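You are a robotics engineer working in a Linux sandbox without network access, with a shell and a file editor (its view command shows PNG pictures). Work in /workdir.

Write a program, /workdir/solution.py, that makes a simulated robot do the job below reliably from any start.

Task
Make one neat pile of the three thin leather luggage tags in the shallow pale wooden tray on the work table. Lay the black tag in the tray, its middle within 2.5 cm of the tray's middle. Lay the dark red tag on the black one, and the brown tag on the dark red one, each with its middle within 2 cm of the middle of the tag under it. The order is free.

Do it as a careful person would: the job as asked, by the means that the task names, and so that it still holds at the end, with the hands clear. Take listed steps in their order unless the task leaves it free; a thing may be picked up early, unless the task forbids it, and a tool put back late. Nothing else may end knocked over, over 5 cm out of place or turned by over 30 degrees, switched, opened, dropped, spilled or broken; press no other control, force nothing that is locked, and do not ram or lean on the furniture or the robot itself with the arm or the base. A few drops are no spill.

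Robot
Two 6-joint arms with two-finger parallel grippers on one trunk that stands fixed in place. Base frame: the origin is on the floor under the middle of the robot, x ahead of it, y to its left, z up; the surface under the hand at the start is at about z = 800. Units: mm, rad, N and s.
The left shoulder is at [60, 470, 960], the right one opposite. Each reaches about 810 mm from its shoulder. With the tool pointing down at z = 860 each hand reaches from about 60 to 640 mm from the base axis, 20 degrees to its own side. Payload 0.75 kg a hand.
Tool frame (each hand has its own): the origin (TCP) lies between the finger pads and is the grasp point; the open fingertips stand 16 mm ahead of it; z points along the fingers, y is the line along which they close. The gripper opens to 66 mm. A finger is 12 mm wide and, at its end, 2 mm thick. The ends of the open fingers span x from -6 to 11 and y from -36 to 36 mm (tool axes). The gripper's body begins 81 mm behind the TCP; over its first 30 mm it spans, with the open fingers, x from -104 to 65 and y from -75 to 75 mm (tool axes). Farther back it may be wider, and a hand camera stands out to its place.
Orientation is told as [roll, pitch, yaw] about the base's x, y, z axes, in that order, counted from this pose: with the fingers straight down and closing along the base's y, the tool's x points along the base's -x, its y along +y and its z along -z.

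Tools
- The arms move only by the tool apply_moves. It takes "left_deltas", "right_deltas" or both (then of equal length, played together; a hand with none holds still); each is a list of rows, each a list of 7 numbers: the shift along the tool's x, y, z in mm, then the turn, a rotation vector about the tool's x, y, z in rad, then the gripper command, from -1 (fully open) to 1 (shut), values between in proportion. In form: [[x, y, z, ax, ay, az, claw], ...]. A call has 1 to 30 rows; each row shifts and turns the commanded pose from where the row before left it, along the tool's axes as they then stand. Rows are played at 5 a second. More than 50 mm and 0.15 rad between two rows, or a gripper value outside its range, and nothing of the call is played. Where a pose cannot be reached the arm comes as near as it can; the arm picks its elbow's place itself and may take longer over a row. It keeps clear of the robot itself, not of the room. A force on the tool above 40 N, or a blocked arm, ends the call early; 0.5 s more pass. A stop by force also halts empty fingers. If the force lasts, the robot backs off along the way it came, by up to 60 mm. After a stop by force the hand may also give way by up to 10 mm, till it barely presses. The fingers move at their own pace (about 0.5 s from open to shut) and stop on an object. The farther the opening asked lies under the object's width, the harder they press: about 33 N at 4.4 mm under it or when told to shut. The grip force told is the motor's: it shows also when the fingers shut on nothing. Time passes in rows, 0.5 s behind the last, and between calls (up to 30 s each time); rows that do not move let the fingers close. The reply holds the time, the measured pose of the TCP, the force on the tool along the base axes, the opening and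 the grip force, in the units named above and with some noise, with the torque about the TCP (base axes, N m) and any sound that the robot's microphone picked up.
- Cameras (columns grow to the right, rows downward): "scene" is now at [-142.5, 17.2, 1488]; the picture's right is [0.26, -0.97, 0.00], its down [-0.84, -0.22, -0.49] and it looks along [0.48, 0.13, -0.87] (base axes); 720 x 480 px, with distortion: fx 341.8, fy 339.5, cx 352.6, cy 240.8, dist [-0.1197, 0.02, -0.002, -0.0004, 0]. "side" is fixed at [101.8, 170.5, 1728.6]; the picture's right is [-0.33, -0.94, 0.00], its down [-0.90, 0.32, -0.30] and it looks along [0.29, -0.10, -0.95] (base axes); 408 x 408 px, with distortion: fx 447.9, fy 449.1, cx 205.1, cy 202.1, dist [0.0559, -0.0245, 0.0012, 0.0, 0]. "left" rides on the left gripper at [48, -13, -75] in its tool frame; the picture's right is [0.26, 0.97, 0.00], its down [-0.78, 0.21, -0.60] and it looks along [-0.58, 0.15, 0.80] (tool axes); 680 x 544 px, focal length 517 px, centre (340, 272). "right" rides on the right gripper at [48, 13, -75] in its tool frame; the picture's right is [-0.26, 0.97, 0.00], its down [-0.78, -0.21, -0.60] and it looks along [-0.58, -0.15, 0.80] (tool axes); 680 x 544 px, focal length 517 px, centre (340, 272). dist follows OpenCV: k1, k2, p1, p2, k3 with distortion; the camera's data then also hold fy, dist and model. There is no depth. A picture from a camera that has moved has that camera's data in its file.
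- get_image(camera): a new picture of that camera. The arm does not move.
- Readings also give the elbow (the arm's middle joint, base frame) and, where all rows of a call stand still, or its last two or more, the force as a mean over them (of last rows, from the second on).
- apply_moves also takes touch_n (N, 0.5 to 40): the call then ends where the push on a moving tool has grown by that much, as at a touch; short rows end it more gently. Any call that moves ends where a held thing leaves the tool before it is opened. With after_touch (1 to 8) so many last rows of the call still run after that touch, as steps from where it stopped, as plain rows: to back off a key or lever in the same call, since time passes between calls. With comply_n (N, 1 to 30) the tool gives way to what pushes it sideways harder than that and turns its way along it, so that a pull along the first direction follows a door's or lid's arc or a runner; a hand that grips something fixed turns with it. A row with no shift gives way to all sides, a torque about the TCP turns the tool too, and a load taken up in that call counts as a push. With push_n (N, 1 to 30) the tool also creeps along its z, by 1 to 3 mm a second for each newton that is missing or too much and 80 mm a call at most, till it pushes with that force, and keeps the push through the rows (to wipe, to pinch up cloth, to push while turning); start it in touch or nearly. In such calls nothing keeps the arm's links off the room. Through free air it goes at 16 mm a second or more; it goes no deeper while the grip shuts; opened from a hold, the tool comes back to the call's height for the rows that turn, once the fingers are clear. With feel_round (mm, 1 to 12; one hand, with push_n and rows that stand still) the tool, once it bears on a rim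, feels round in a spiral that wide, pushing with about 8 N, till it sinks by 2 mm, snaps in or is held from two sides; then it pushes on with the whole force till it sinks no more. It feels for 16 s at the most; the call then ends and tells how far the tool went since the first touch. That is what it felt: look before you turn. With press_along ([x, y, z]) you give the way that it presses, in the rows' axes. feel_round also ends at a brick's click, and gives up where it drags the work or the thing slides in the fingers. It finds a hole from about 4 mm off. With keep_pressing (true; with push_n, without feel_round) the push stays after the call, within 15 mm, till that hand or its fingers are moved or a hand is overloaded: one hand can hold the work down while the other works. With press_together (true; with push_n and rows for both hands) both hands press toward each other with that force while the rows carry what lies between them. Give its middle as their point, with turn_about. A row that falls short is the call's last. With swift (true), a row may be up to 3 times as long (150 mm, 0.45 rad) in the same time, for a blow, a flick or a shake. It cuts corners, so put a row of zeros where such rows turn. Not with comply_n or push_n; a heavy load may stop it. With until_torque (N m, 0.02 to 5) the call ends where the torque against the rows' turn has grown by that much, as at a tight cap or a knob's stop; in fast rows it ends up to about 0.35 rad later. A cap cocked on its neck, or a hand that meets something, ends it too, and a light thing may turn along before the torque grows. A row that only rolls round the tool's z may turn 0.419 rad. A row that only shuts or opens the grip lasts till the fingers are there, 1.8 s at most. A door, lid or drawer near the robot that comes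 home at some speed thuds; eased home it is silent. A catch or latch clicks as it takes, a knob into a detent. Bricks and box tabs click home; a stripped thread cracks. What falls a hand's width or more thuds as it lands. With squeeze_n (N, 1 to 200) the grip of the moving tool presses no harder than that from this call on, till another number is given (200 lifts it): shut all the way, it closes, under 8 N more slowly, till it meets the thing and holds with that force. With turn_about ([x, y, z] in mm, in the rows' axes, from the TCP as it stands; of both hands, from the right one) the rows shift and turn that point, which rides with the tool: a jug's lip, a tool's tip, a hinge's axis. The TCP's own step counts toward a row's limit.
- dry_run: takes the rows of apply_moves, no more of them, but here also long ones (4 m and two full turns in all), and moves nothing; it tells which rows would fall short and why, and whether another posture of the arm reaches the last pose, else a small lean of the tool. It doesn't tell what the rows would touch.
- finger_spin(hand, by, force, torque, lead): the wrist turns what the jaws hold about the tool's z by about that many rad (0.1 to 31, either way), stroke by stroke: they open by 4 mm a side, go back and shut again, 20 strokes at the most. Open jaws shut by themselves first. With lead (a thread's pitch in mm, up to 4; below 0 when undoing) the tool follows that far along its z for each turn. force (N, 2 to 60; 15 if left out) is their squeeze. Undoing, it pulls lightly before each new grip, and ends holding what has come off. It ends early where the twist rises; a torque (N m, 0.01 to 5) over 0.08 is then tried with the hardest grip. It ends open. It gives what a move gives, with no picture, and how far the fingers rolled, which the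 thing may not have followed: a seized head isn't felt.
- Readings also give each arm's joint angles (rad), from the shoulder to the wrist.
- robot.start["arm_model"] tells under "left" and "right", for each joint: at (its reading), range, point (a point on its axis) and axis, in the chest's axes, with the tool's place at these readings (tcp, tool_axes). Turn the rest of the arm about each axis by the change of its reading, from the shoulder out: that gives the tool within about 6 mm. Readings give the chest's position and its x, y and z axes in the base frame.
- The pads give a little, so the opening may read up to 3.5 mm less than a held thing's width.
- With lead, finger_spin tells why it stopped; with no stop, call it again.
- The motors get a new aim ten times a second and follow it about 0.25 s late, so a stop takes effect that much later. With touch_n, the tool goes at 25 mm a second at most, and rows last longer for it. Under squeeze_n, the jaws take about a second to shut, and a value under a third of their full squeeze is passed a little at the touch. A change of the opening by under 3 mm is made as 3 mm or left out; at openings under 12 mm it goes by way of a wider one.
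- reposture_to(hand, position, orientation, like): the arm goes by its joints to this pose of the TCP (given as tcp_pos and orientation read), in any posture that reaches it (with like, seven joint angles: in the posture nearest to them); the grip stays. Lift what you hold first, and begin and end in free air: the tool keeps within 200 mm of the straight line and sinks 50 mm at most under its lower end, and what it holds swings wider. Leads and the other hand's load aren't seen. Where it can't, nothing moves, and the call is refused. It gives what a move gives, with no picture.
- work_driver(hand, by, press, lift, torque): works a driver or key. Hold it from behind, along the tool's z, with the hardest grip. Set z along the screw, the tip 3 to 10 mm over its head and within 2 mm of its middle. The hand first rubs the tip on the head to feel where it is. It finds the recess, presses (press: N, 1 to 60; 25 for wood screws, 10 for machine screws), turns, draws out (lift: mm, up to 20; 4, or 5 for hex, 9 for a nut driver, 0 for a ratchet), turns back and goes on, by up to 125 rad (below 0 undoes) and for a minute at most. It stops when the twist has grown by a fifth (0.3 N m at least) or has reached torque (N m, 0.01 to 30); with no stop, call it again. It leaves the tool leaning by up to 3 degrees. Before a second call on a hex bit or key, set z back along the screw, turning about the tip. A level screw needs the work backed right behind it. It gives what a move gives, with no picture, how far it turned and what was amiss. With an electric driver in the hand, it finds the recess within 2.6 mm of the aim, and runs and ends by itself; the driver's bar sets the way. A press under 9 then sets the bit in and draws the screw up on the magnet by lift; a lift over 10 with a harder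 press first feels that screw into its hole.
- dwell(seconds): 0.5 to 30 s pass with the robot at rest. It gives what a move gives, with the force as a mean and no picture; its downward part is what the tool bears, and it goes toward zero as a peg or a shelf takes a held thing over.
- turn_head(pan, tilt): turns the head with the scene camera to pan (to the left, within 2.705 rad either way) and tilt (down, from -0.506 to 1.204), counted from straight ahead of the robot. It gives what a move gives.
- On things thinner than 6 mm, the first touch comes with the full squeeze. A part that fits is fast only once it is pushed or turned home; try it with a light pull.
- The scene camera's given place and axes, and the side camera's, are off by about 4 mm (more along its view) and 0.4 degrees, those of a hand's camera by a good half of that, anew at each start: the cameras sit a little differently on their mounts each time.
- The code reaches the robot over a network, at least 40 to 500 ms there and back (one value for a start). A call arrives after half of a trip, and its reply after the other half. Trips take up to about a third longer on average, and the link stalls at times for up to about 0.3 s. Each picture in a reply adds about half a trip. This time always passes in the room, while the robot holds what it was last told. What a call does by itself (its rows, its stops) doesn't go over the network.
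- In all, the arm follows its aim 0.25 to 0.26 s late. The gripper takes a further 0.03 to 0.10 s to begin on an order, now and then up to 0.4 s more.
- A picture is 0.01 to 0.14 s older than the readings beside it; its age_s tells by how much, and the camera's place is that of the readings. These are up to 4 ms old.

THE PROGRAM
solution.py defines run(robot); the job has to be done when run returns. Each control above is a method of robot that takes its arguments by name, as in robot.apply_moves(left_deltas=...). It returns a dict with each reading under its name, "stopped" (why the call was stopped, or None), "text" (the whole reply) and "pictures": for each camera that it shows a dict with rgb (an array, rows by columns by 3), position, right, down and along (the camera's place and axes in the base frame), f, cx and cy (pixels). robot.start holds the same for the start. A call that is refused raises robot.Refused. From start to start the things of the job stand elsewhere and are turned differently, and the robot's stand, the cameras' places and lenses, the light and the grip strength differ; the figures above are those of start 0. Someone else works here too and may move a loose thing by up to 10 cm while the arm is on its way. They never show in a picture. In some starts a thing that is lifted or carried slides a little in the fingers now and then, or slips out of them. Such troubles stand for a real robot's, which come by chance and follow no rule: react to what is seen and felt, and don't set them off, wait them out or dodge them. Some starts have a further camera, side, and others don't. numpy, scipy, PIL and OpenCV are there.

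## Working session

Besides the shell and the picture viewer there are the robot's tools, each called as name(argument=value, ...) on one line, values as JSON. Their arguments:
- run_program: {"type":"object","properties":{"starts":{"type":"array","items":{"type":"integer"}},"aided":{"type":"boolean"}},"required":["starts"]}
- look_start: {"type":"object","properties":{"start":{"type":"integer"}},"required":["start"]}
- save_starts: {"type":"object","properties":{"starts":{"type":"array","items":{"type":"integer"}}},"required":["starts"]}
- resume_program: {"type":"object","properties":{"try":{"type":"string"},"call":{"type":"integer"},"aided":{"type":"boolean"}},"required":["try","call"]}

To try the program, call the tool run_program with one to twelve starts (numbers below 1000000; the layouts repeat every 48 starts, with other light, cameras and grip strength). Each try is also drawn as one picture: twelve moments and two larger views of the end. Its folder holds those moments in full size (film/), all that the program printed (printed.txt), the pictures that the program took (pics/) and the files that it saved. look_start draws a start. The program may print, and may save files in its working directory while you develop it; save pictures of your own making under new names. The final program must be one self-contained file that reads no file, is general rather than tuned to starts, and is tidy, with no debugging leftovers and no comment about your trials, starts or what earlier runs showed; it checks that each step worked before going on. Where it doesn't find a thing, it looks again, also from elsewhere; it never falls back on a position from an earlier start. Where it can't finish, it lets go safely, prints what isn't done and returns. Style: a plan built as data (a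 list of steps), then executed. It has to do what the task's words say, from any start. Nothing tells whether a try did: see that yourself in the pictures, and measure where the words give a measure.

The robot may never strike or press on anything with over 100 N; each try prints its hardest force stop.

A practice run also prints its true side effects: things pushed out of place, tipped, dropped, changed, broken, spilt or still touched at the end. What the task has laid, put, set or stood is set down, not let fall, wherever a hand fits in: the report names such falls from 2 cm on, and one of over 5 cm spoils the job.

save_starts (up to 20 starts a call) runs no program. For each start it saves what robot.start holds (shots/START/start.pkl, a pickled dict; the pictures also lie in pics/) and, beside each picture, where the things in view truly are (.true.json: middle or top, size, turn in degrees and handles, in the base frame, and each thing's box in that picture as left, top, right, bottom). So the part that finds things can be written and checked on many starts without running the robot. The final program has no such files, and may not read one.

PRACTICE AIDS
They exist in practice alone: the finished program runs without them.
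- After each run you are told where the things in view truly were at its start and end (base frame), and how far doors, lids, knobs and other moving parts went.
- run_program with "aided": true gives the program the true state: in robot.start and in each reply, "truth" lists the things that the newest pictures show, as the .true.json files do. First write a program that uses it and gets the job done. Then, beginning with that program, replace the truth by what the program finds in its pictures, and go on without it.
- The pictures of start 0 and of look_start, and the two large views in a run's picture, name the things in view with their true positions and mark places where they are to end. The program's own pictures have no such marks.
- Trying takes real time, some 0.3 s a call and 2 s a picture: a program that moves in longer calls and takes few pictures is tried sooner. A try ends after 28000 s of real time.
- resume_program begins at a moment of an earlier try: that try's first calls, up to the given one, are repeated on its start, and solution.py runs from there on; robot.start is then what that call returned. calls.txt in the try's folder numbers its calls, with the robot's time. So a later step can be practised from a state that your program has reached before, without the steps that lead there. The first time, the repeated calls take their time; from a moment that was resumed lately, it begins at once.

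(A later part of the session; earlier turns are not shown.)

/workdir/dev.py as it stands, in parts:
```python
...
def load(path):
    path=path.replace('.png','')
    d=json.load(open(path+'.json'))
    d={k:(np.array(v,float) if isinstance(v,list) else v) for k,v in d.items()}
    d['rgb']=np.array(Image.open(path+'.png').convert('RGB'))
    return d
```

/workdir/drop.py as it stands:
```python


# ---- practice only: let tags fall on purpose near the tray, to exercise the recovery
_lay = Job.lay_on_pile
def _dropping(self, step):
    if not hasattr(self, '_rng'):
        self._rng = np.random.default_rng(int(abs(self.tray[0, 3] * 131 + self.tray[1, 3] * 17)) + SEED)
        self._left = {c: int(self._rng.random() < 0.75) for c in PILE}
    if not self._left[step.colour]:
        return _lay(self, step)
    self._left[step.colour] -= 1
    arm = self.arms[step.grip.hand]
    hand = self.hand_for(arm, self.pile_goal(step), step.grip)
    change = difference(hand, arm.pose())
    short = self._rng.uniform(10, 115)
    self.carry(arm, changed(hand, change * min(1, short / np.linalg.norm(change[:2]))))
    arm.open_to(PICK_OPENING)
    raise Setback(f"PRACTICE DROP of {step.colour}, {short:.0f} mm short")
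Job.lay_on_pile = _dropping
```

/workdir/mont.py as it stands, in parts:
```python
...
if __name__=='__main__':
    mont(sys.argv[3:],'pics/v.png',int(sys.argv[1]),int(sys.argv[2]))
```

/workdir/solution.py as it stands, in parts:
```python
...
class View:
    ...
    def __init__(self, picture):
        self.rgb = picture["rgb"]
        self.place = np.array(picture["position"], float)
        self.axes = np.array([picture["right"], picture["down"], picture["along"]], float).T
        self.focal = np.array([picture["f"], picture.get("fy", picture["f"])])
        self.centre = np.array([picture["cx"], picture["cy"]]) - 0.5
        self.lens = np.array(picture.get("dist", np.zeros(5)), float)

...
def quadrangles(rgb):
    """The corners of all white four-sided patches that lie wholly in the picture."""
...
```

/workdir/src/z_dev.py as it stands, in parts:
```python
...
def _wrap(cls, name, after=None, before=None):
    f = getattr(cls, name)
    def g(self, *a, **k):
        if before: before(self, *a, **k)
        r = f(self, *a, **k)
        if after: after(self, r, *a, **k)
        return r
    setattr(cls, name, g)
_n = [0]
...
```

```bash
cd /workdir && sed -n 700,1050p solution.py
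```

```text
            heights.append(self.pose()[2, 3])
            torque = self.link.reading[f"{self.hand}_wrist_force"][2] * lever
            stands = len(heights) > steps and heights[-1 - steps] - heights[-1] < lead / 4
            if stands and torque > self.FRICTION_TORQUE:
                self.nudge((0, 0, lead))
                return True
        return False

    def rise(self, height):
        self.settle(lifted(self.pose(), height), height / 3, stride=height / 3)

    def park(self):
        if np.linalg.norm(difference(self.pose(), self.home)[:3]) > 30:
            clear = at_level(backed(self.pose(), 20), max(self.pose()[2, 3], TABLE_Z + 110))
            self.go(clear, self.home)


# ------------------------------------------------------------------ planning

def viewpoint(hand, grip, height):
    """A pose above and behind a grip, from which the hand camera sees the whole label."""
    return lifted(backed(hand, height * np.tan(grip.lean + 20 * DEG)), height)


def beneath(tags, colour):
    """The colours of the tags that bear this one; tags are listed from the bottom up."""
    borne = [colour]
    for name in reversed(list(takewhile(colour.__ne__, tags))):
        if any(overlap(tags[name], tags[other], -1) for other in borne):
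            borne.append(name)
    return borne[1:]


class Planner:
    """Makes the list of steps that leads from a surveyed table to the finished pile."""

    CELL = 8
    RELAY_COST = 3.0
    CRAMPED_COST = 2.5

    def __init__(self, arms, table, tray, tags, pile, failed_grips):
        self.arms, self.tray, self.tags = arms, tray, tags
        self.pile, self.failed_grips = pile, failed_grips
        self.places, bare = table.bare(self.CELL)
        from_tray = outside(tray, TRAY_HALF, self.places)
        from_tags = [outside(tag, TAG_HALF, self.places) for tag in tags.values()]
        foreign = ~bare & (np.min([from_tray] + from_tags, axis=0) > 16)
        from_edge = np.cumsum(bare, axis=0) * self.CELL
        self.things = self.places[foreign & (from_edge > 60)]
        self.off_limits = self.places[foreign | (from_edge <= 60)]
        self.table_top = ~foreign & (from_edge > self.CELL) & (from_tray > 0)
        self.rated = {}

    def steps(self, piling_hand, may_slide):
        wanted = PILE[len(self.pile):]
        if wanted and wanted[0] not in self.tags:
            raise Setback(f"the {wanted[0]} tag is not to be seen")
        loose = [colour for colour in reversed(self.tags) if colour in wanted]
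        on_site = [colour for colour in loose if self.on_site(self.tags[colour])]
        if self.pile and not on_site and apart(self.tags[PILE[0]], self.tray) > CENTRED:
            return self.slide(self.pile[-1], self.tray[:2, 3] - self.tags[PILE[0]][:2, 3])
        for colour in loose:
            in_the_way = colour in on_site or wanted[0] in beneath(self.tags, colour)
            if (in_the_way or colour == wanted[0]) and self.cramped(colour):
                if may_slide or not self.grips(colour, self.tags[colour], self.tags):
                    if (shift := self.loosening(colour)) is not None:
                        return self.slide(colour, shift)
            if in_the_way and (self.pile or colour != wanted[0]):
                return self.relay(colour)
        return self.piling(list(takewhile(self.tags.__contains__, wanted)), piling_hand)

    def on_site(self, tag):
        """Whether a loose tag lies on the pile or where the pile is to be."""
        return (outside(self.tray, 0, border(tag)).min() < 48
                or any(overlap(tag, self.tags[colour], 10) for colour in self.pile))

    def piling(self, wanted, piling_hand):
        """The steps that pile as many of the wanted tags as can be planned for now."""
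        for count in range(len(wanted), 0, -1):
            for hand, goal in self.pile_poses(wanted[:count], piling_hand):
                with suppress(Setback):
                    return self.piling_by(hand, wanted[:count], goal)
        if wanted:
            raise Setback(f"no hand can bring the {wanted[0]} tag to the tray's middle")
        return []

    def piling_by(self, hand, wanted, goal):
        steps = []
        for count, colour in enumerate(wanted):
            if steps and self.cramped(colour):
                break
            _, grip = self.best_grip(colour, self.tags[colour], hand, goal)
            if grip is None:
                steps += self.relay(colour, hand, goal, gone=wanted[:count + 1])
                _, grip = self.best_grip(colour, steps[-1].goal, hand, goal)
            steps += [Step("pick", colour, grip), Step("lay on pile", colour, grip, goal),
                      Step("check pile", colour)]
        return steps

    # -------------------------------------------------------------- grips

    def can_reach(self, tag, grip):
        arm = self.arms[grip.hand]
        hand = holding(arm.as_read(tag), grip)
        way = [arm.home, viewpoint(hand, grip, 75), hand, lifted(hand, CARRY_HEIGHT)]
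        body = transform(holding(tag, grip), BODY_CORNERS)
        return body[:, 2].min() > TABLE_Z + TRAY_RIM + 6 and arm.reaches(way)

    def can_carry(self, tag, grip, goal):
        arm = self.arms[grip.hand]
        start, end = holding(arm.as_read(tag), grip), holding(arm.as_read(goal), grip)
        return arm.reaches([lifted(start, CARRY_HEIGHT), lifted(end, CARRY_HEIGHT), end])

    def posture_cost(self, tag, grip):
        """What speaks against a hand's pose: its lean, and other things under its body."""
        length = 70 + 160 * np.sin(grip.lean)
        body = tag @ frame(turn=(0, 0, grip.end)) @ frame((-grip.short - length / 2, 0, 0))
        clearance = outside(body, (length / 2, 75), self.things).min(initial=99)
        return 12 * (grip.lean - LEANS[0]) ** 2 + 0.1 * np.clip(25 - clearance, 0, 50)

    def grips(self, colour, tag, tags):
        """The grips within reach, the best first, each after its cost and how cramped it is."""
        key = colour, tag.tobytes()
        if key not in self.rated:
            spots = grid(np.arange(-44, 45, 2), np.r_[-40:-21:2, 22:41:2])
            points = transform(tag, at_height(spots, 0))
            others = [other for name, other in tags.items() if name != colour]
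            blocked = spots[ground(self.tray, others, points) > points[..., 2] + TAG_THICK / 2]
            rated = []
            for end, short in product((0, np.pi), (9, 2, 18, 27)):
                sweep = frame(turn=(0, 0, end)) @ frame((2.5 - short, 0, 0))
                room = outside(sweep, (6.5, PICK_OPENING / 2 + 2), blocked).min(initial=99)
                cramp = 0.7 * max(6 - room, 0)
                for hand, lean in product(HANDS, LEANS):
                    grip = Grip(hand, end, lean, short)
                    failures = sum(np.mean([a == b for a, b in zip(grip, failed)]) ** 2
                                   for failed in self.failed_grips[colour])
                    if self.can_reach(tag, grip):
                        cost = self.posture_cost(tag, grip) + 0.15 * abs(short - 9) + 2 * failures
                        rated.append((cost + cramp, cramp, grip))
            least = min([cramp for _, cramp, _ in rated], default=0)
            limit = max(least + 0.5, self.CRAMPED_COST)
            self.rated[key] = sorted(entry for entry in rated if entry[1] <= limit)
        return self.rated[key]

    def best_grip(self, colour, tag, hand, goal):
        """The cost of taking a tag straight to the pile, and the grip; None if there is none."""
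        for cost, _, grip in self.grips(colour, tag, self.tags):
            if grip.hand == hand and self.can_carry(tag, grip, goal):
                return cost + self.posture_cost(goal, grip) / 2, grip
        return np.inf, None

    def pile_poses(self, wanted, piling_hand):
        """The hands that can do the piling, the better first, each with its pose for the pile."""
        if self.pile:
            top = self.tags[self.pile[-1]]
            goals = [(0, top), (8, top @ frame(turn=(0, 0, np.pi)))]
        else:
            goals = [(0.3 * abs(np.sin(turn)), self.tray @ frame((0, 0, TRAY_FLOOR), (0, 0, turn)))
                     for turn in np.arange(0, 360, 10) * DEG]
        options = {hand: [] for hand in HANDS}
        for hand, (cost, goal) in product(HANDS, goals):
            if self.pile and hand != piling_hand:
                cost += 10
            for easiest in self.laying_grips(hand, goal)[:1]:
                by_relay = (self.RELAY_COST + 1.5 * self.posture_cost(goal, easiest)
                            + 0.15 * (easiest.short - 9))
                direct = [self.best_grip(name, self.tags[name], hand, goal) for name in wanted]
                cost += sum(price if grip else by_relay for price, grip in direct)
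                options[hand].append((cost, hand, goal))
        best = [min(found, key=itemgetter(0)) for found in options.values() if found]
        return [option[1:] for option in sorted(best, key=itemgetter(0))]

    def laying_grips(self, hand, goal):
        """The few easiest grips with which a hand can lay a tag on the pile."""
        key = hand, goal.tobytes()
        if key not in self.rated:
            grips = (Grip(hand, end, lean, short)
                     for short, lean, end in product((9, 18, 27), LEANS, (0, np.pi)))
            feasible = (grip for grip in grips if self.can_carry(goal, grip, goal))
            self.rated[key] = list(islice(feasible, 3))
        return self.rated[key]

    # -------------------------------------------------------------- detours

    def relay(self, colour, hand=None, goal=None, gone=()):
        """Steps that lay a tag on a free spot, from which the hand can take it to the goal."""
        tag, free = self.tags[colour], self.table_top.copy()
        for name in set(self.tags) - set(gone):
            free &= outside(self.tags[name], TAG_HALF, self.places) > 4
        room = self.CELL * cv2.distanceTransform(free.astype(np.uint8), cv2.DIST_L2, 5)
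        places, room = self.places[::3, ::3].reshape(-1, 2), room[::3, ::3].ravel()
        toward = (tag if goal is None else goal)[:2, 3]
        cost = (np.linalg.norm(places - tag[:2, 3], axis=1)
                + 0.5 * np.linalg.norm(places - toward, axis=1) + 4 * np.maximum(85 - room, 0))
        rated, grips = self.grips(colour, tag, self.tags), []
        for name in HANDS:
            grips += [(price, grip) for price, _, grip in rated if grip.hand == name][:4]
        turns = np.arange(-150, 181, 30) * DEG
        spots = [(cost[k] + 60 * abs(turn) + 200 * price, k, turn, grip)
                 for k, turn, (price, grip) in product(np.flatnonzero(room > 60), turns, grips)]
        for _, k, turn, grip in sorted(spots):
            spot = flat(places[k], TABLE_Z, yaw_of(tag) + turn)
            if self.can_carry(tag, grip, spot) and (goal is None or self.serves(spot, hand, goal)):
                if goal is None or self.best_grip(colour, spot, hand, goal)[1]:
                    return [Step("pick", colour, grip), Step("lay aside", colour, grip, spot)]
        raise Setback(f"the {colour} tag is out of reach")

    def serves(self, spot, hand, goal):
        """Whether an easy grip takes a tag to the goal, even from a little off the spot."""
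        near = [frame((x, y, 0)) @ spot for x, y in 15 * SQUARE]
        return any(all(self.can_reach(tag, grip) and self.can_carry(tag, grip, goal)
                       for tag in near)
                   for grip in self.laying_grips(hand, goal))

    def cramp(self, colour, tag, tags):
        return min([cramp for _, cramp, _ in self.grips(colour, tag, tags)], default=np.inf)

    def cramped(self, colour):
        """Whether a tag can hardly be gripped where it lies."""
        return (self.cramp(colour, self.tags[colour], self.tags) > self.CRAMPED_COST
                or len(self.failed_grips[colour]) > 1)

    def loosening(self, colour):
        """The shift that gives the fingers room at a cramped tag; None if none helps."""
        now = self.cramp(colour, self.tags[colour], self.tags) + 2 * len(self.failed_grips[colour])
        best = now, None
        for distance, angle in product((10, 18, 28, 40, 60, 90), np.arange(0, 360, 30) * DEG):
            angle += yaw_of(self.tray)
            shift = distance * np.array([np.cos(angle), np.sin(angle)])
            stages = (self.slid(colour, shift * part) for part in (0.25, 0.5, 1))
            if 0.02 * distance < best[0] and all(stages):
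                tags = self.slid(colour, shift)
                for price, cramp, _ in self.grips(colour, tags[colour], tags)[:1]:
                    cost = 0.02 * distance + cramp + 0.2 * price + 1.5 * (not on_wood(tags[colour]))
                    best = min(best, (cost, shift), key=itemgetter(0))
        return best[1]

    def slid(self, colour, shift):
        """The tags after one has slid, taking those under it along; None if they are blocked."""
        tags = dict(self.tags)
        moving = beneath(tags, colour)[::-1] + [colour]
        for k, name in enumerate(moving):
            old = tags[name]
            others = [tag for other, tag in tags.items() if other not in moving[k:]]
            tags[name] = new = resting(frame((*shift, 0)) @ old, self.tray, others)
            margins = [outside(tag, 0, self.off_limits).min(initial=99) for tag in (old, new)]
            if new[2, 3] > old[2, 3] + 0.5 or margins[1] <= min(margins[0], 50):
                return None
        return tags

    def slide(self, colour, shift):
        tag = self.tags[colour]
        goal = frame((*shift, 0)) @ tag
        grips = [Grip(hand, end, lean, 0)
                 for hand, end, lean in product(HANDS, np.arange(0, 360, 30) * DEG, LEANS)]
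        grips = [grip for grip in grips if self.can_reach(tag, grip) and self.can_reach(goal, grip)]
        if not grips:
            raise Setback(f"the {colour} tag is out of reach")

        def cost(grip):
            stretch = np.linalg.norm(self.arms[grip.hand].stretch(holding(tag, grip)))
            failures = self.failed_grips[colour].count(grip)
            return self.posture_cost(tag, grip) + stretch / 200 + failures

        return [Step("slide", colour, min(grips, key=cost), goal)]


# ------------------------------------------------------------------ the job

class Job:
    """What is known of the table, and the steps that change it."""

    OUTLOOKS = [("scene", (0.0, 0.88)), ("scene", (0.35, 0.95)), ("scene", (-0.35, 0.8)),
                ("side", None)]

    def __init__(self, robot):
        self.link = Link(robot)
        self.arms = {hand: Arm(self.link, hand) for hand in HANDS}
        self.outlooks = [(camera, head) for camera, head in self.OUTLOOKS
                         if camera in robot.start["pictures"]]
        self.head = None
        self.table, self.tray = None, None
        self.seen, self.tags = {}, {}
        self.pile, self.piling_hand = [], None
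        self.handled = list(PILE)
        self.failed_grips = {colour: [] for colour in PILE}
        self.slides = 0
        self.held = self.taken_from = self.laid_at = None
        self.actions = {"pick": self.pick, "slide": self.slide, "lay aside": self.lay_aside,
                        "lay on pile": self.lay_on_pile, "check pile": self.check_pile}

    # -------------------------------------------------------------- looking at the table

    def map_from(self, outlook):
        camera, head = outlook
        if head and head != self.head:
            self.link.call("turn_head", pan=head[0], tilt=head[1])
            self.head = head
        return TableMap(View(self.link.call("get_image", camera=camera)["pictures"][camera]))

    def survey(self):
        """Find the tray and the tags with the hands out of the way, from elsewhere if need be."""
        for arm in self.arms.values():
            arm.park()
        loose = set(PILE) - set(self.pile)
        sights = []
        for outlook in self.outlooks:
            table = self.map_from(outlook)
            tray, seen = table.tray(), table.tags()
            if tray is None and self.table and self.table.rim_likeness(table, self.tray) > 0.7:
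                tray = self.tray
            top = {colour for colour in self.pile[-1:] if not self.covered(colour, seen)}
            lacking = len((loose | top) - set(seen)) + 3 * (tray is None)
            sights.append((lacking, outlook, table, tray, seen))
            if not lacking:
                break
        _, outlook, table, tray, seen = min(sights, key=itemgetter(0))
        if tray is None:
            raise Setback("the tray is not to be seen")
        if outlook != self.outlooks[0]:
            self.outlooks.sort(key=lambda other: other != outlook)
            for arm in self.arms.values():
                arm.offsets.clear()
        if self.pile:
            self.move_pile(self.tray, tray)
        if self.pile and self.pile[-1] in seen:
            self.move_pile(self.tags[self.pile[-1]], self.on_pile(table, seen, self.pile[-1]))
        self.table, self.tray, self.seen = table, tray, seen
        self.pile = list(PILE[:next(count for count in (3, 2, 1, 0) if self.piled(count))])
        self.place_tags()

    def covered(self, colour, seen):
        return any(overlap(seen[name], self.tags[colour], 5) for name in seen if name != colour)

    def on_pile(self, table, seen, colour):
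        """A tag's pose, given that it lies at its level of the pile."""
        return table.raised(seen[colour], TRAY_FLOOR + TAG_THICK * PILE.index(colour))

    def piled(self, count):
        """Whether the first so many tags lie neatly on each other in the tray."""
        if count == 0:
            return True
        *lower, colour = PILE[:count]
        if any(name in self.seen or name not in self.tags for name in lower):
            return False
        if colour not in self.seen:
            return colour in self.pile and self.covered(colour, self.seen)
        top = self.on_pile(self.table, self.seen, colour)
        base = self.tags[lower[-1]] if lower else self.tray
        return (in_tray(top, self.tray) and (colour in self.pile or apart(top, base) < NEAT)
```

```bash
cd /workdir && sed -n 1050,1335p solution.py
```

```text
        return (in_tray(top, self.tray) and (colour in self.pile or apart(top, base) < NEAT)
                and (not lower or self.table.overhang(top, count) < NEAT))

    def move_pile(self, before, now):
        """Take the whole pile to have moved like an oblong thing that had and has these poses."""
        turn = wrap(2 * (yaw_of(now) - yaw_of(before))) / 2
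        motion = flat(now[:2, 3], 0, turn) @ flat(-before[:2, 3], 0, 0)
        self.tags.update({colour: motion @ self.tags[colour] for colour in self.pile})

    def place_tags(self):
        """Work out how high and how tilted the tags lie, and list them from the bottom up."""
        before, tags = self.tags, {}
        loose = [colour for colour in self.handled if colour not in self.pile]
        for colour in self.pile + sorted(loose, key=self.seen.__contains__):
            if colour not in self.seen:
                if colour in before:
                    tags[colour] = before[colour]
            elif colour in self.pile:
                tags[colour] = self.on_pile(self.table, self.seen, colour)
            else:
                heights = np.arange(0, 24, 2.0)
                poses = [self.table.raised(self.seen[colour], height) for height in heights]
                poses = [resting(pose, self.tray, tags.values()) for pose in poses]
                labels = [transform(pose, LABEL_MIDDLE)[2] - TAG_THICK - TABLE_Z for pose in poses]
                tags[colour] = poses[np.abs(heights - labels).argmin()]
            if colour in before and apart(tags[colour], before[colour]) > 8:
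                self.failed_grips[colour].clear()
        self.tags = tags

    def plan(self):
        tags = dict(self.tags)
        loose = [colour for colour in self.seen if colour not in self.pile]
        for colour in set(tags) - set(self.seen) - set(self.pile):
            if not loose:
                del tags[colour]
            elif not self.covered(colour, self.seen):
                # A tag that shows nowhere may have been carried off under another one.
                cover = min(loose, key=lambda name: apart(tags[name], tags[colour]))
                tags[colour], tags[cover] = tags[cover], lifted(tags[cover], TAG_THICK)
        planner = Planner(self.arms, self.table, self.tray, tags, self.pile, self.failed_grips)
        return planner.steps(self.piling_hand, may_slide=self.slides < 2)

    # -------------------------------------------------------------- picking and sliding

    def sight_tag(self, arm, expected, within):
        """A tag's pose in the arm's readings, from its hand camera; None if it isn't there."""
        view = arm.eye.view()
        tag = tag_in_view(view, np.linalg.inv(arm.pose()) @ expected, within)
        return None if tag is None else arm.pose() @ tag

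    def find_tag(self, arm, colour, expected, within, sidesteps):
        """Sight a tag, stepping aside to look again in case a finger hides its label."""
        for sidestep in (0, *sidesteps):
            if sidestep:
                arm.go(arm.pose() @ frame((0, sidestep, 0)))
            tag = self.sight_tag(arm, expected, within)
            if tag is not None:
                return tag
        raise Setback(f"the hand camera does not see the {colour} tag where it was")

    def track_tag(self, arm, colour, tag):
        """Sight a tag again from close by; the last sighting holds if its label is cut off now."""
        seen = self.sight_tag(arm, tag, 15)
        if seen is None and not arm.eye.cuts_off(np.linalg.inv(arm.pose()) @ tag):
            raise Setback(f"the hand camera has lost sight of the {colour} tag")
        return tag if seen is None else seen

    def calibrate(self, arm):
        """Calibrate the hand camera, turning the hand until bare wood lies behind the fingers."""
        for turn in (0.0, 0.4, -0.4, 0.8):
            if not arm.eye.mount:
                arm.opening = WIDE_OPEN
                arm.go(changed(arm.home, -arm.side * np.r_[0, 100 * abs(turn), 0, 0, 0, turn]))
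                arm.eye.calibrate()

    def approach(self, colour, grip):
        """Bring the open hand close over a tag; return the tag's pose in the arm's readings."""
        arm = self.arms[grip.hand]
        self.failed_grips[colour].append(grip)
        self.calibrate(arm)
        arm.opening = PICK_OPENING
        tag = arm.as_read(self.tags[colour])
        hand = holding(tag, grip)
        arm.go(viewpoint(hand, grip, 90), backed(viewpoint(hand, grip, 70), 15))
        tag = self.find_tag(arm, colour, tag, 45, sidesteps=(20, -40))
        if not arm.offsets and on_wood(self.tags[colour]):
            arm.note_offset(self.tags[colour], tag)
        hand = holding(tag, grip)
        if not arm.reaches([arm.pose(), hand, lifted(hand, CARRY_HEIGHT)], slack=20):
            raise Setback(f"the {colour} tag is out of reach for this grip")
        arm.go(viewpoint(hand, grip, 27), stride=20)
        return self.find_tag(arm, colour, tag, 25, sidesteps=(8, -16))

    def close_in(self, colour, grip):
        """Bring the open fingers down on both sides of the tag, by sight; return its pose.

        They go down to the wood, but stop short of anything else that the tag lies on.
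        """
        arm, tag = self.arms[grip.hand], self.approach(colour, grip)
        if on_wood(self.tags[colour]):
            start, lowest, steps, depths = 3.5, -1.0, 3, (-4.0, 2.8)
        else:
            start, lowest, steps, depths = 4.5, 3.0, 7, (0.8, 3.5)
        for _ in range(7):
            arm.go(viewpoint(holding(tag, grip), grip, 12), stride=12)
            arm.settle(viewpoint(holding(tag, grip), grip, 12), 3.5, tries=2)
            tag = self.track_tag(arm, colour, tag)
            hand = holding(tag, grip)
            off = difference(np.eye(4), np.linalg.inv(viewpoint(hand, grip, 12)) @ arm.pose())
            if abs(off[1]) < 2.5 and np.hypot(off[3], off[5]) < 1.6 * DEG:
                arm.go(lifted(hand, start), stride=4)
                arm.touch_down(hand[2, 3] + lowest, steps)
                tag = self.track_tag(arm, colour, tag)
                if depths[0] < (np.linalg.inv(tag) @ arm.pose())[2, 3] < depths[1]:
                    return tag
                arm.rise(10)
        raise Setback(f"the fingers did not get down beside the {colour} tag")

    def pick(self, step):
        arm, colour = self.arms[step.grip.hand], step.colour
        self.slides = 0
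        tag = self.close_in(colour, step.grip)
        self.held, self.taken_from = np.linalg.inv(arm.pose()) @ tag, tag
        self.handled.sort(key=colour.__eq__)
        arm.shut()
        if not arm.holds_tag():
            arm.open_to(PICK_OPENING)
            raise Setback(f"the fingers did not close on the {colour} tag alone")
        if on_wood(self.tags[colour]):
            arm.note_offset(self.tags[colour], tag)
        self.carry(arm, arm.pose())
        self.check_hold(arm)
        self.failed_grips[colour].clear()

    def check_hold(self, arm):
        """See how the tag sits in the fingers now."""
        seen = tag_in_view(arm.eye.view(), self.held, 25)
        if seen is not None:
            self.held = seen

    def slide(self, step):
        """Press lightly on a tag's middle and draw it, with any tags under it, to the goal."""
        arm, colour = self.arms[step.grip.hand], step.colour
        self.slides += 1
        start, shift = self.tags[colour], difference(self.tags[colour], step.goal)[:3]
        press = holding(self.approach(colour, step.grip) @ frame((0, 0, TAG_THICK)), step.grip)
        arm.opening = SLIDE_OPENING
        arm.go(lifted(press, 14), stride=12)
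        arm.go(lifted(press, 4), stride=5)
        if not arm.touch_down(press[2, 3] - 10):
            raise Setback(f"the fingers did not meet the {colour} tag")
        count = int(np.linalg.norm(shift) / 25) + 1
        for _ in range(count):
            arm.nudge(shift / count - (0, 0, 2))
            arm.touch_down(press[2, 3] - 20)
        arm.rise(20)
        for name in beneath(self.tags, colour) + [colour]:
            self.tags[name] = frame(shift) @ self.tags[name]
        self.survey()
        if apart(self.tags[colour], start) < 0.4 * np.linalg.norm(shift):
            raise Setback(f"the {colour} tag did not slide")
        self.failed_grips[colour].clear()

    # -------------------------------------------------------------- laying

    def carry(self, arm, goal):
        """Carry the tag low over the table to above the goal, feeling that it is still held."""
        height = arm.as_read(at_level(goal, TABLE_Z + CARRY_HEIGHT))[2, 3]
        start, goal = at_level(arm.pose(), height), at_level(goal, height)
        for pose in [start] + between(start, goal, 100, 0.5):
            arm.settle(pose, 7, stride=18)
            if not arm.holds_tag():
                raise Setback("the tag slipped out of the fingers")

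    def hand_for(self, arm, goal, grip):
        """The hand's pose that puts the tag on a surveyed goal, however it sits in the grip."""
        goal = arm.as_read(goal)
        planned = holding(goal, grip)
        turn = difference(planned, goal @ np.linalg.inv(self.held))[3:]
        for most in (min(12 * DEG, LEANS[-1] + 3 * DEG - grip.lean), 0):
            turn[:2] *= min(1, most / (np.linalg.norm(turn[:2]) + 1e-9))
            hand = changed(planned, np.r_[0, 0, 0, turn])
            hand = frame(goal[:3, 3] - (hand @ self.held)[:3, 3]) @ hand
            if arm.reaches([hand], slack=20):
                return hand
        raise Setback("the place for the tag is out of reach for this grip")

    def set_down(self, arm, goal, grip):
        """Lay the held tag on a surveyed goal, let go and draw back."""
        self.carry(arm, self.hand_for(arm, goal, grip))
        self.check_hold(arm)
        hand = self.hand_for(arm, goal, grip)
        self.carry(arm, hand)
        for height in np.linspace(arm.pose()[2, 3], hand[2, 3] + 6, 3)[1:]:
            arm.go(at_level(hand, height), stride=5)
        over = arm.pose() @ self.held
        if not arm.touch_down(hand[2, 3] - 20):
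            raise Setback("nothing bore the tag where it was to be laid")
        laid = arm.pose() @ self.held
        arm.open_to(RELEASE_OPENING)
        arm.rise(15)
        arm.opening = PICK_OPENING
        arm.go(viewpoint(hand, grip, 28), stride=12)
        self.laid_at = self.sight_tag(arm, laid, 25)
        if self.laid_at is not None and apart(self.laid_at, over) < 7:
            # The next tag will drift in the same way while it is lowered, so it is aimed alike.
            self.laid_at[:2, 3] = over[:2, 3]

    def lay_aside(self, step):
        self.set_down(self.arms[step.grip.hand], step.goal, step.grip)
        self.survey()
        if step.colour not in self.seen or apart(self.tags[step.colour], step.goal) > 25:
            raise Setback(f"the {step.colour} tag is not where it was laid aside")

    def pile_goal(self, step):
        """Where the step's tag belongs, as the tray and the pile are known to lie now."""
        base, yaw = self.tray, yaw_of(step.goal)
        if self.pile:
            base = self.tags[self.pile[-1]]
            yaw += wrap(2 * (yaw_of(base) - yaw)) / 2
        return flat(base[:2, 3], TABLE_Z + TRAY_FLOOR + TAG_THICK * len(self.pile), yaw)

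    def lay_on_pile(self, step):
        arm, goal = self.arms[step.grip.hand], self.pile_goal(step)
        self.carry(arm, self.hand_for(arm, goal, step.grip))
        if self.table.rim_likeness(self.map_from(self.outlooks[0]), self.tray) < 0.5:
            raise Setback("the tray has been moved")
        self.set_down(arm, goal, step.grip)
        self.piling_hand = step.grip.hand

    def check_pile(self, step):
        before = dict(self.tags)
        self.survey()
        if step.colour in self.seen and self.laid_at is not None:
            arm, top = self.arms[self.piling_hand], self.tags[step.colour]
            if top[2, 2] > 0.999 and apart(arm.as_read(top), self.laid_at) < 25:
                arm.note_offset(top, self.laid_at)
        if self.pile[-1:] != [step.colour]:
            raise Setback(f"the {step.colour} tag does not lie as it should")
        for colour in PILE[len(self.pile):]:
            if colour in before and apart(self.tags[colour], before[colour]) > 15:
                raise Setback(f"the {colour} tag has been moved")

    def let_go(self):
        """Set down whatever a hand still holds, and lift the open fingers clear of it."""
        for arm in self.arms.values():
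            with suppress(Setback):
                if arm.opening == 0:
                    arm.play([])
                if arm.holds_tag():
                    self.carry(arm, self.taken_from @ np.linalg.inv(self.held))
            with suppress(Setback):
                if arm.holds_tag():
                    arm.touch_down(TABLE_Z - 15)
            with suppress(Setback):
                if arm.opening == 0:
                    arm.open_to(PICK_OPENING)
                if arm.pose()[2, 3] < TABLE_Z + 40:
                    arm.rise(30)


def run(robot):
    job = Job(robot)
    trouble = "the pile did not come right"
    for _ in range(MOST_PLANS):
        try:
            job.survey()
            plan = job.plan()
            if not plan:
                print("The three tags are piled in the tray.")
                return
            for step in plan:
                job.actions[step.action](step)
        except Setback as setback:
            trouble = setback
            print(f"Setback: {setback}.")
            job.let_go()
    for arm in job.arms.values():
        with suppress(Setback):
            arm.park()
    print(f"Not done: {trouble}. On the pile: {', '.join(job.pile) or 'no tag'}.")
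```

View /workdir/runs/019_start44/film.png

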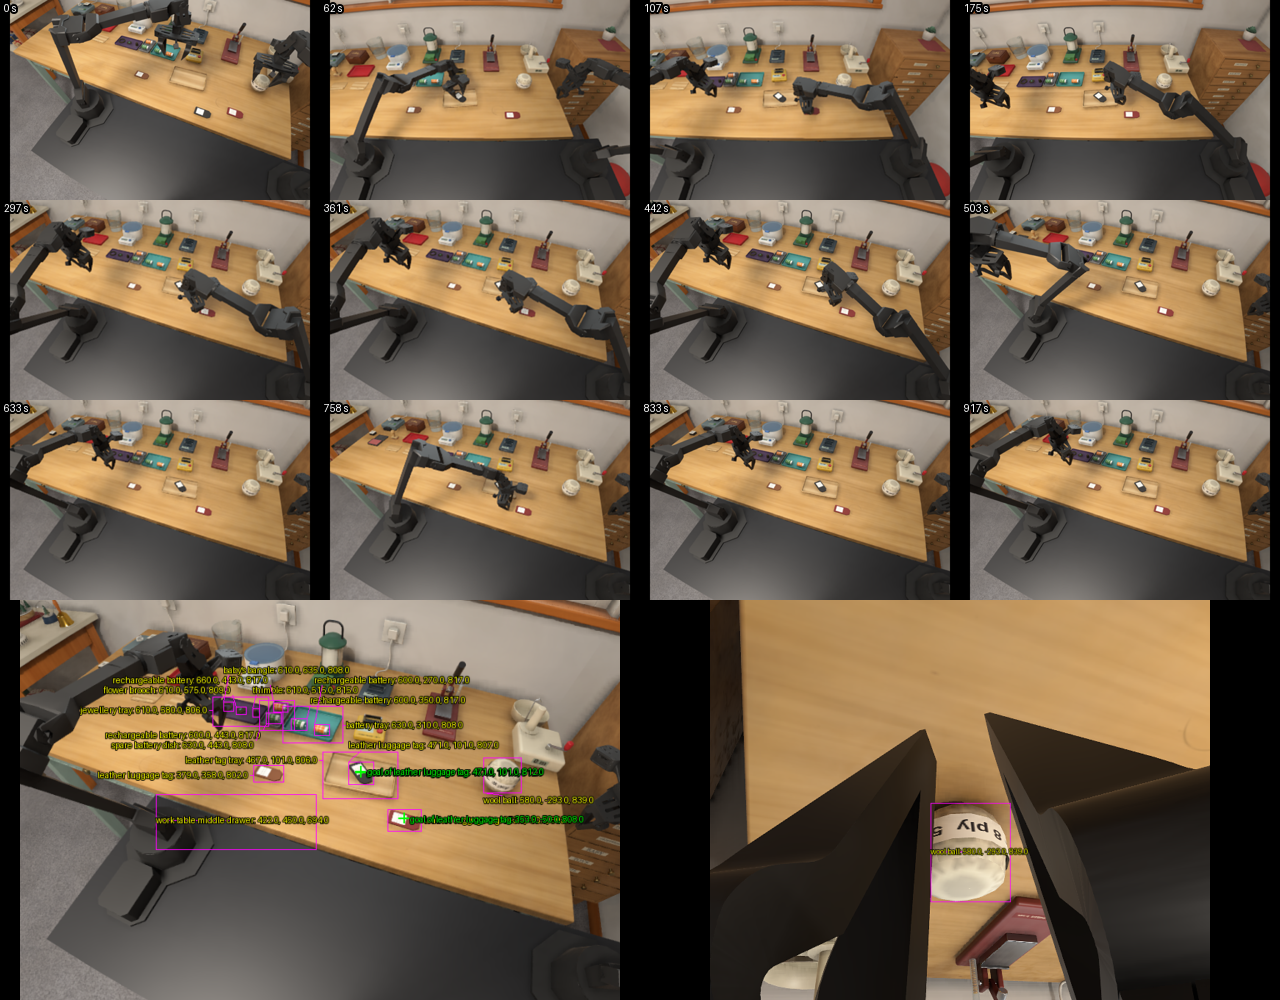

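```bash
cd /workdir && ls; ls src; cat mk.sh; cat dev.py | head -80; ls runs/019_start44 runs/019_start44/pics | grep -v json | head -150; head -120 runs/019_start44/calls.txt | cut -c1-220
```

```text
dev.py
drop.py
ed.py
exp1.py
exp2.py
final_v1.py
kin.py
lg
lg2
lint.py
log.txt
mk.sh
mont.py
pics
runs
shots
solution.py
src
start0
summ.py
t1.py
t10.py
t11.py
t12.py
t13.py
t14.py
t15.py
t16.py
t17.py
t18.py
t19.py
t2.py
t20.py
t21.py
t22.py
t23.py
t24.py
t25.py
t26.py
t27.py
t28.py
t29.py
t3.py
t30.py
t31.py
t32.py
t33.py
t34.py
t35.py
t4.py
t5.py
t6.py
t7.py
t8.py
t9.py
a_head.py
b_see.py
c_eye.py
d_arm.py
e_plan.py
f_job.py
z_dev.py
#!/bin/bash
cd /workdir
if [ "$1" = final ]; then cat src/[a-f]_*.py > solution.py; else cat src/[a-z]_*.py > solution.py; fi
if [ "$1" = drop ]; then cat drop.py >> solution.py; echo "SEED = ${2:-0}" >> solution.py; fi
import json,numpy as np,cv2
from PIL import Image
from scipy.spatial.transform import Rotation as Rot
from scipy.ndimage import map_coordinates
np.set_printoptions(suppress=True,precision=2,linewidth=200)
def load(path):
    path=path.replace('.png','')
    d=json.load(open(path+'.json'))
    d={k:(np.array(v,float) if isinstance(v,list) else v) for k,v in d.items()}
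    d['rgb']=np.array(Image.open(path+'.png').convert('RGB'))
    return d
runs/019_start44:
calls.txt
film
film.png
pics
printed.txt
solution.py

runs/019_start44/pics:
000_left.png
000_right.png
000_scene.png
000_side.png
005_scene.png
007_left.png
010_left.png
012_left.png
014_left.png
025_left.png
030_left.png
037_scene.png
038_left.png
056_left.png
059_scene.png
061_right.png
064_right.png
066_right.png
068_right.png
084_right.png
088_right.png
092_right.png
108_right.png
111_scene.png
113_left.png
116_left.png
118_left.png
123_scene.png
125_scene.png
127_scene.png
128_side.png
131_left.png
133_left.png
135_left.png
139_side.png
141_scene.png
143_left.png
145_left.png
148_left.png
152_scene.png
153_side.png
155_left.png
158_left.png
160_left.png
163_side.png
164_scene.png
166_left.png
168_left.png
171_left.png
175_scene.png
176_side.png
178_left.png
180_left.png
183_left.png
186_side.png
187_scene.png
189_scene.png
191_left.png
193_left.png
195_left.png
200_scene.png
201_side.png
203_left.png
205_left.png
207_left.png
212_side.png
213_scene.png
215_left.png
217_left.png
219_left.png
224_scene.png
225_side.png
227_left.png
229_left.png
231_left.png
235_side.png
236_scene.png
238_left.png
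240_left.png
242_left.png
247_scene.png
248_side.png
250_left.png
252_left.png
254_left.png
258_side.png
259_scene.png
261_left.png
263_left.png
265_left.png
269_scene.png
270_side.png
272_left.png
274_left.png
276_left.png
279_side.png
280_scene.png
282_left.png
284_left.png
286_left.png
290_scene.png
292_left.png
294_left.png
296_left.png
303_scene.png
305_right.png
307_right.png
326_scene.png
328_scene.png
330_left.png
332_left.png
334_left.png
336_scene.png
338_left.png
340_left.png
344_left.png
348_left.png
353_left.png
357_left.png
361_left.png
366_left.png
370_left.png
375_scene.png
377_right.png
379_right.png
399_scene.png
401_scene.png
403_left.png
405_left.png
409_left.png
413_left.png
418_left.png
422_left.png
426_left.png
430_left.png
434_left.png
440_scene.png
442_left.png
444_left.png
448_left.png
452_left.png
1 3.0 s apply_moves
2 5.7 s apply_moves
3 7.3 s turn_head
4 7.7 s get_image
5 11.3 s apply_moves
6 11.7 s get_image
7 15.8 s apply_moves
8 16.2 s get_image
9 18.3 s apply_moves
10 18.7 s get_image
11 20.4 s apply_moves
12 20.8 s get_image
13 22.9 s apply_moves
14 24.0 s apply_moves
15 25.1 s apply_moves
16 26.4 s apply_moves
17 27.5 s apply_moves
18 28.6 s apply_moves
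19 29.6 s apply_moves
20 30.7 s apply_moves
21 31.1 s get_image
22 33.0 s apply_moves
23 34.5 s apply_moves
24 35.9 s apply_moves
25 36.3 s get_image
26 38.7 s apply_moves
27 39.9 s apply_moves
28 42.3 s apply_moves
29 44.4 s apply_moves
30 44.9 s get_image
31 45.6 s get_image
32 47.6 s apply_moves
33 49.3 s apply_moves
34 50.4 s apply_moves
35 51.6 s apply_moves
36 52.6 s apply_moves
37 53.8 s apply_moves
38 54.9 s apply_moves
39 55.9 s apply_moves
40 57.0 s apply_moves
41 58.0 s apply_moves
42 59.5 s apply_moves
43 61.5 s apply_moves
44 63.0 s apply_moves
45 64.7 s apply_moves
46 65.1 s get_image
47 70.8 s apply_moves
48 71.1 s get_image
49 73.9 s apply_moves
50 74.3 s get_image
51 80.2 s apply_moves
52 80.6 s get_image
53 82.8 s apply_moves
54 83.1 s get_image
55 84.8 s apply_moves
56 85.2 s get_image
57 87.3 s apply_moves
58 88.3 s apply_moves
59 89.4 s apply_moves
60 90.5 s apply_moves
61 91.5 s apply_moves
62 92.6 s apply_moves
63 93.7 s apply_moves
64 94.8 s apply_moves
65 95.9 s apply_moves
66 96.9 s apply_moves
67 98.0 s apply_moves
68 99.1 s apply_moves
69 99.4 s get_image
70 101.2 s apply_moves
71 102.6 s apply_moves
72 103.0 s get_image
73 105.2 s apply_moves
74 107.0 s apply_moves
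75 107.4 s get_image
76 109.3 s apply_moves
77 111.0 s apply_moves
78 112.1 s apply_moves
79 113.1 s apply_moves
80 114.2 s apply_moves
81 115.3 s apply_moves
82 116.4 s apply_moves
83 117.5 s apply_moves
84 118.6 s apply_moves
85 120.8 s apply_moves
86 122.6 s apply_moves
87 124.3 s apply_moves
88 126.0 s apply_moves
89 126.4 s get_image
90 128.4 s apply_moves
91 128.7 s get_image
92 133.2 s apply_moves
93 133.7 s get_image
94 135.6 s apply_moves
95 135.9 s get_image
96 138.1 s apply_moves
97 138.5 s get_image
98 141.3 s apply_moves
99 142.8 s apply_moves
100 145.7 s apply_moves
101 146.1 s get_image
102 149.1 s turn_head
103 149.4 s get_image
104 152.7 s turn_head
105 153.1 s get_image
106 154.8 s get_image
107 161.3 s apply_moves
108 161.7 s get_image
109 163.7 s apply_moves
110 164.1 s get_image
111 166.2 s apply_moves
112 166.6 s get_image
113 169.3 s apply_moves
114 171.2 s apply_moves
115 171.6 s get_image
116 174.6 s turn_head
117 174.9 s get_image
118 181.2 s apply_moves
119 181.6 s get_image
120 183.7 s apply_moves
```

```bash
cd /workdir && cat mont.py; cat src/z_dev.py; cat > t36.py <<'E'
import sys
from dev import load
from solution import *
r='runs/019_start44/pics/'
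names=sys.argv[1:]
ims=[]
for n in names:
    d=load(r+n); im=d['rgb'].copy()
    q=quadrangles(d['rgb']) if 'scene' not in n and 'side' not in n else []
    print(n,d['position'],d['along'],len(q))
    for c in q: cv2.polylines(im,[c.round().astype(np.int32)],True,(0,255,0),1)
    cv2.putText(im,n,(10,30),0,1,(0,255,255),2)
    ims.append(cv2.resize(im,(510,408)))
while len(ims)%3: ims.append(ims[0]*0)
cv2.imwrite('pics/v.png',np.vstack([np.hstack(ims[i:i+3]) for i in range(0,len(ims),3)])[...,::-1])
E
python t36.py 007_left 010_left 012_left 113_left 116_left 118_left 338_left 340_left 344_left
```

```text
import sys
from PIL import Image, ImageDraw
def mont(files,out,cols=3,w=453):
    ims=[Image.open(f).convert('RGB') if isinstance(f,str) else Image.fromarray(f) for f in files]
    h=max(int(i.height*w/i.width) for i in ims)
    W=Image.new('RGB',(cols*w,h*((len(ims)+cols-1)//cols)))
    for k,(i,f) in enumerate(zip(ims,files)):
        i=i.resize((w,int(i.height*w/i.width)),Image.LANCZOS)
        if isinstance(f,str): ImageDraw.Draw(i).text((3,3),f.split('/')[-1],fill=(0,255,255))
        W.paste(i,((k%cols)*w,(k//cols)*h))
    W.save(out)
if __name__=='__main__':
    mont(sys.argv[3:],'pics/v.png',int(sys.argv[1]),int(sys.argv[2]))


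# ---- development logging only
import time as _time
np.set_printoptions(suppress=True, precision=1, linewidth=200)
def _p(T):
    if T is None: return 'None'
    e = Rotation.from_matrix(T[:3, :3]).as_euler('ZYX', degrees=True)
    return f"{T[:3,3]} ypr{e}"
def _d(d): return f"{d[:3]} {d[3:]/DEG}"
def _wrap(cls, name, after=None, before=None):
    f = getattr(cls, name)
    def g(self, *a, **k):
        if before: before(self, *a, **k)
        r = f(self, *a, **k)
        if after: after(self, r, *a, **k)
        return r
    setattr(cls, name, g)
_n = [0]
_log = open('log.txt', 'w')
def _pr(*a): print(f"[{_n[0]}]", *a, file=_log, flush=True)
def _call(self, r, control, **k):
    _n[0] += 1
    if r.get('stopped'): _pr('STOPPED', r['stopped'])
    for l in r['text'].splitlines():
        if any(w in l for w in ('sound', 'short', 'heard', 'microphone')): _pr('TEXT', l)
    if 'truth' in r:
        now = [f"{t['name'][-4:]}{[int(x) for x in t['centre']]} {t['yaw']:.0f} t{t['tilt']}" for t in r['truth'] if 'tag' in t['name']]
        new = [x for x in now if x not in _last]
        if new: _pr('           truth', *new)
        _last[:] = now
_last = []
_wrap(Link, 'call', _call)
_wrap(Arm, 'go', lambda s, r, *g, **k: _pr('      go', s.hand[0], s.pose()[:3, 3], 'err', _d(difference(g[-1], s.pose())), 'F', s.link.reading[s.hand + '_wrist_force'], 'gap', s.link.reading[s.hand + '_finger_gap'], 't', s.link.reading['t']))
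_wrap(Arm, 'open_to', lambda s, r, o: _pr('   open_to', o, 'gap', s.link.reading[s.hand + '_finger_gap'], s.link.reading[s.hand + '_gripper_force'], s.pose()[:3, 3]))
_wrap(Arm, 'shut', lambda s, r: _pr('   shut gap', s.gap(), s.pose()[:3, 3]))
_wrap(Arm, 'touch_down', lambda s, r, l, n=3: _pr('   touched', r, s.pose()[:3, 3], 'lowest', round(l, 1)))
_wrap(Arm, 'play', lambda s, r, p, **k: k.get('rest') == 0 and _pr('       sink', s.pose()[:3, 3], 'F', s.link.reading[s.hand + '_wrist_force'], 'tq', round(s.link.reading[s.hand + '_wrist_force'][2] * np.linalg.norm(s.stretch(s.pose())[:2]) / 1000, 1)))
_wrap(Job, 'hand_for', lambda s, r, arm, g, gr: _pr('   hand_for', _p(g), '->', r[:3, 3]))
_wrap(HandEye, 'calibrate', lambda s, r: _pr('   calibrate', s.hand, r, s.mount and s.mount[0]))
_wrap(Job, 'sight_tag', lambda s, r, arm, e, w: _pr('   sight', _p(r), '' if r is None else 'hand in tag ' + _p(np.linalg.inv(r) @ arm.pose() @ POINTING_DOWN)))
def _hb(s, arm): s._h = s.held
_wrap(Job, 'check_hold', lambda s, r, arm: _pr('   hold', 'UNSEEN' if s._h is s.held else '', _p(np.linalg.inv(s.held) @ POINTING_DOWN)), _hb)
_wrap(Job, 'survey', lambda s, r: _pr(' survey tray', _p(s.tray), ' | '.join(c[:3] + ('' if c in s.seen else '?') + _p(t) for c, t in s.tags.items()), len(s.pile)))
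_wrap(TableMap, 'rim_likeness', lambda s, r, *a: _pr('   likeness', round(r, 2)))
_wrap(Arm, 'note_offset', lambda s, r, a, b: _pr('   offset', s.hand, _d(difference(a, b))))
_wrap(TableMap, 'overhang', lambda s, r, t, c: _pr('   overhang', round(r, 1), _p(t)))
_wrap(TableMap, 'best_rim', lambda s, r, m, rad, *a: rad > 200 and _pr('   rim score', round(float(r[0]), 4), _p(r[1])))
def _st(x): return f"{x.action} {x.colour} " + (f"{x.grip.hand} end{x.grip.end:.0f} lean{x.grip.lean/DEG:.0f} short{x.grip.short} " if x.grip else '') + (_p(x.goal) if x.goal is not None else '')
_wrap(Job, 'plan', lambda s, r: _pr('PLAN', '; '.join(_st(x) for x in r if x.action.startswith('lay'))))
for _a in ('slide', 'pick', 'lay_aside', 'lay_on_pile', 'check_pile'):
    _wrap(Job, _a, before=lambda s, x: _pr('STEP', _st(x)))
def _si(self, *a):
    Exception.__init__(self, *a); _pr('SETBACK', *a)
Setback.__init__ = _si
007_left [ 286.6  422.6 1052.1] [ 0.66 -0.27 -0.7 ] 1
010_left [265.7 115.5 944.2] [ 0.16 -0.81 -0.57] 2
012_left [268.9  65.6 897.5] [ 0.1  -0.83 -0.55] 3
113_left [324.4 203.2 994.3] [ 0.37 -0.71 -0.61] 1
116_left [ 292.7  299.5 1007.7] [ 0.55 -0.57 -0.61] 2
118_left [ 212.6  344.5 1037.3] [ 0.71 -0.41 -0.58] 2
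338_left [342.4 160.1 897.5] [ 0.15 -0.86 -0.49] 1
340_left [343.6 105.5 894.1] [ 0.11 -0.87 -0.48] 1
344_left [340.9  91.2 876.9] [ 0.11 -0.87 -0.47] 1
```

View /workdir/pics/v.png

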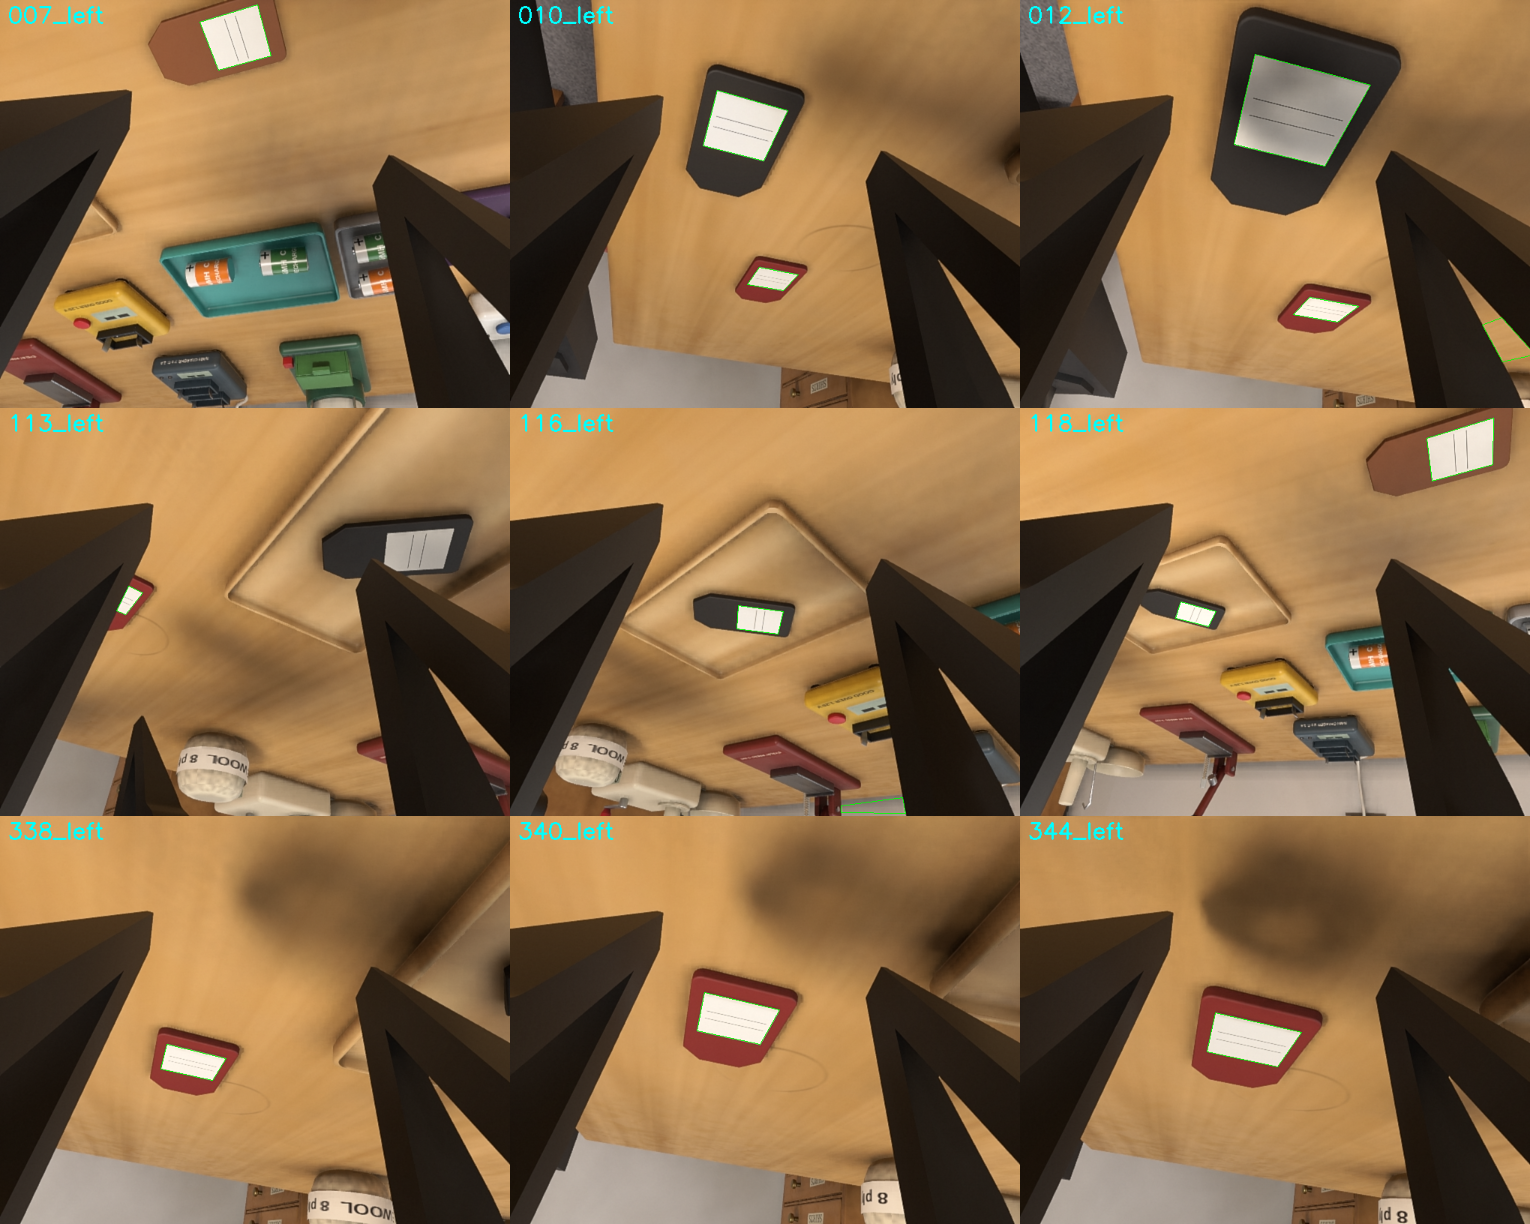

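```bash
cd /workdir && cat runs/019_start44/printed.txt | head -5; python - <<'E'
import re
s=open('/workdir/src/z_dev.py').read()
if '_full' not in s:
    s+='''
_full = open('replies.txt', 'w')
def _keep(self, r, control, **k):
    print(f"[{_n[0]}] {control} {k}\\n{r['text']}\\n", file=_full, flush=True)
_wrap(Link, 'call', _keep)
'''
    open('/workdir/src/z_dev.py','w').write(s)
E
./mk.sh; echo "MOST_PLANS = 3" >> solution.py; python mont.py 3 480 runs/019_start44/pics/{005,059,111,123,125,141}_scene.png
```

```text
Setback: the hand camera does not see the dark red tag where it was.
Setback: the hand camera does not see the dark red tag where it was.
Setback: the hand camera does not see the dark red tag where it was.
Setback: the hand camera does not see the dark red tag where it was.
Setback: the hand camera does not see the dark red tag where it was.
```

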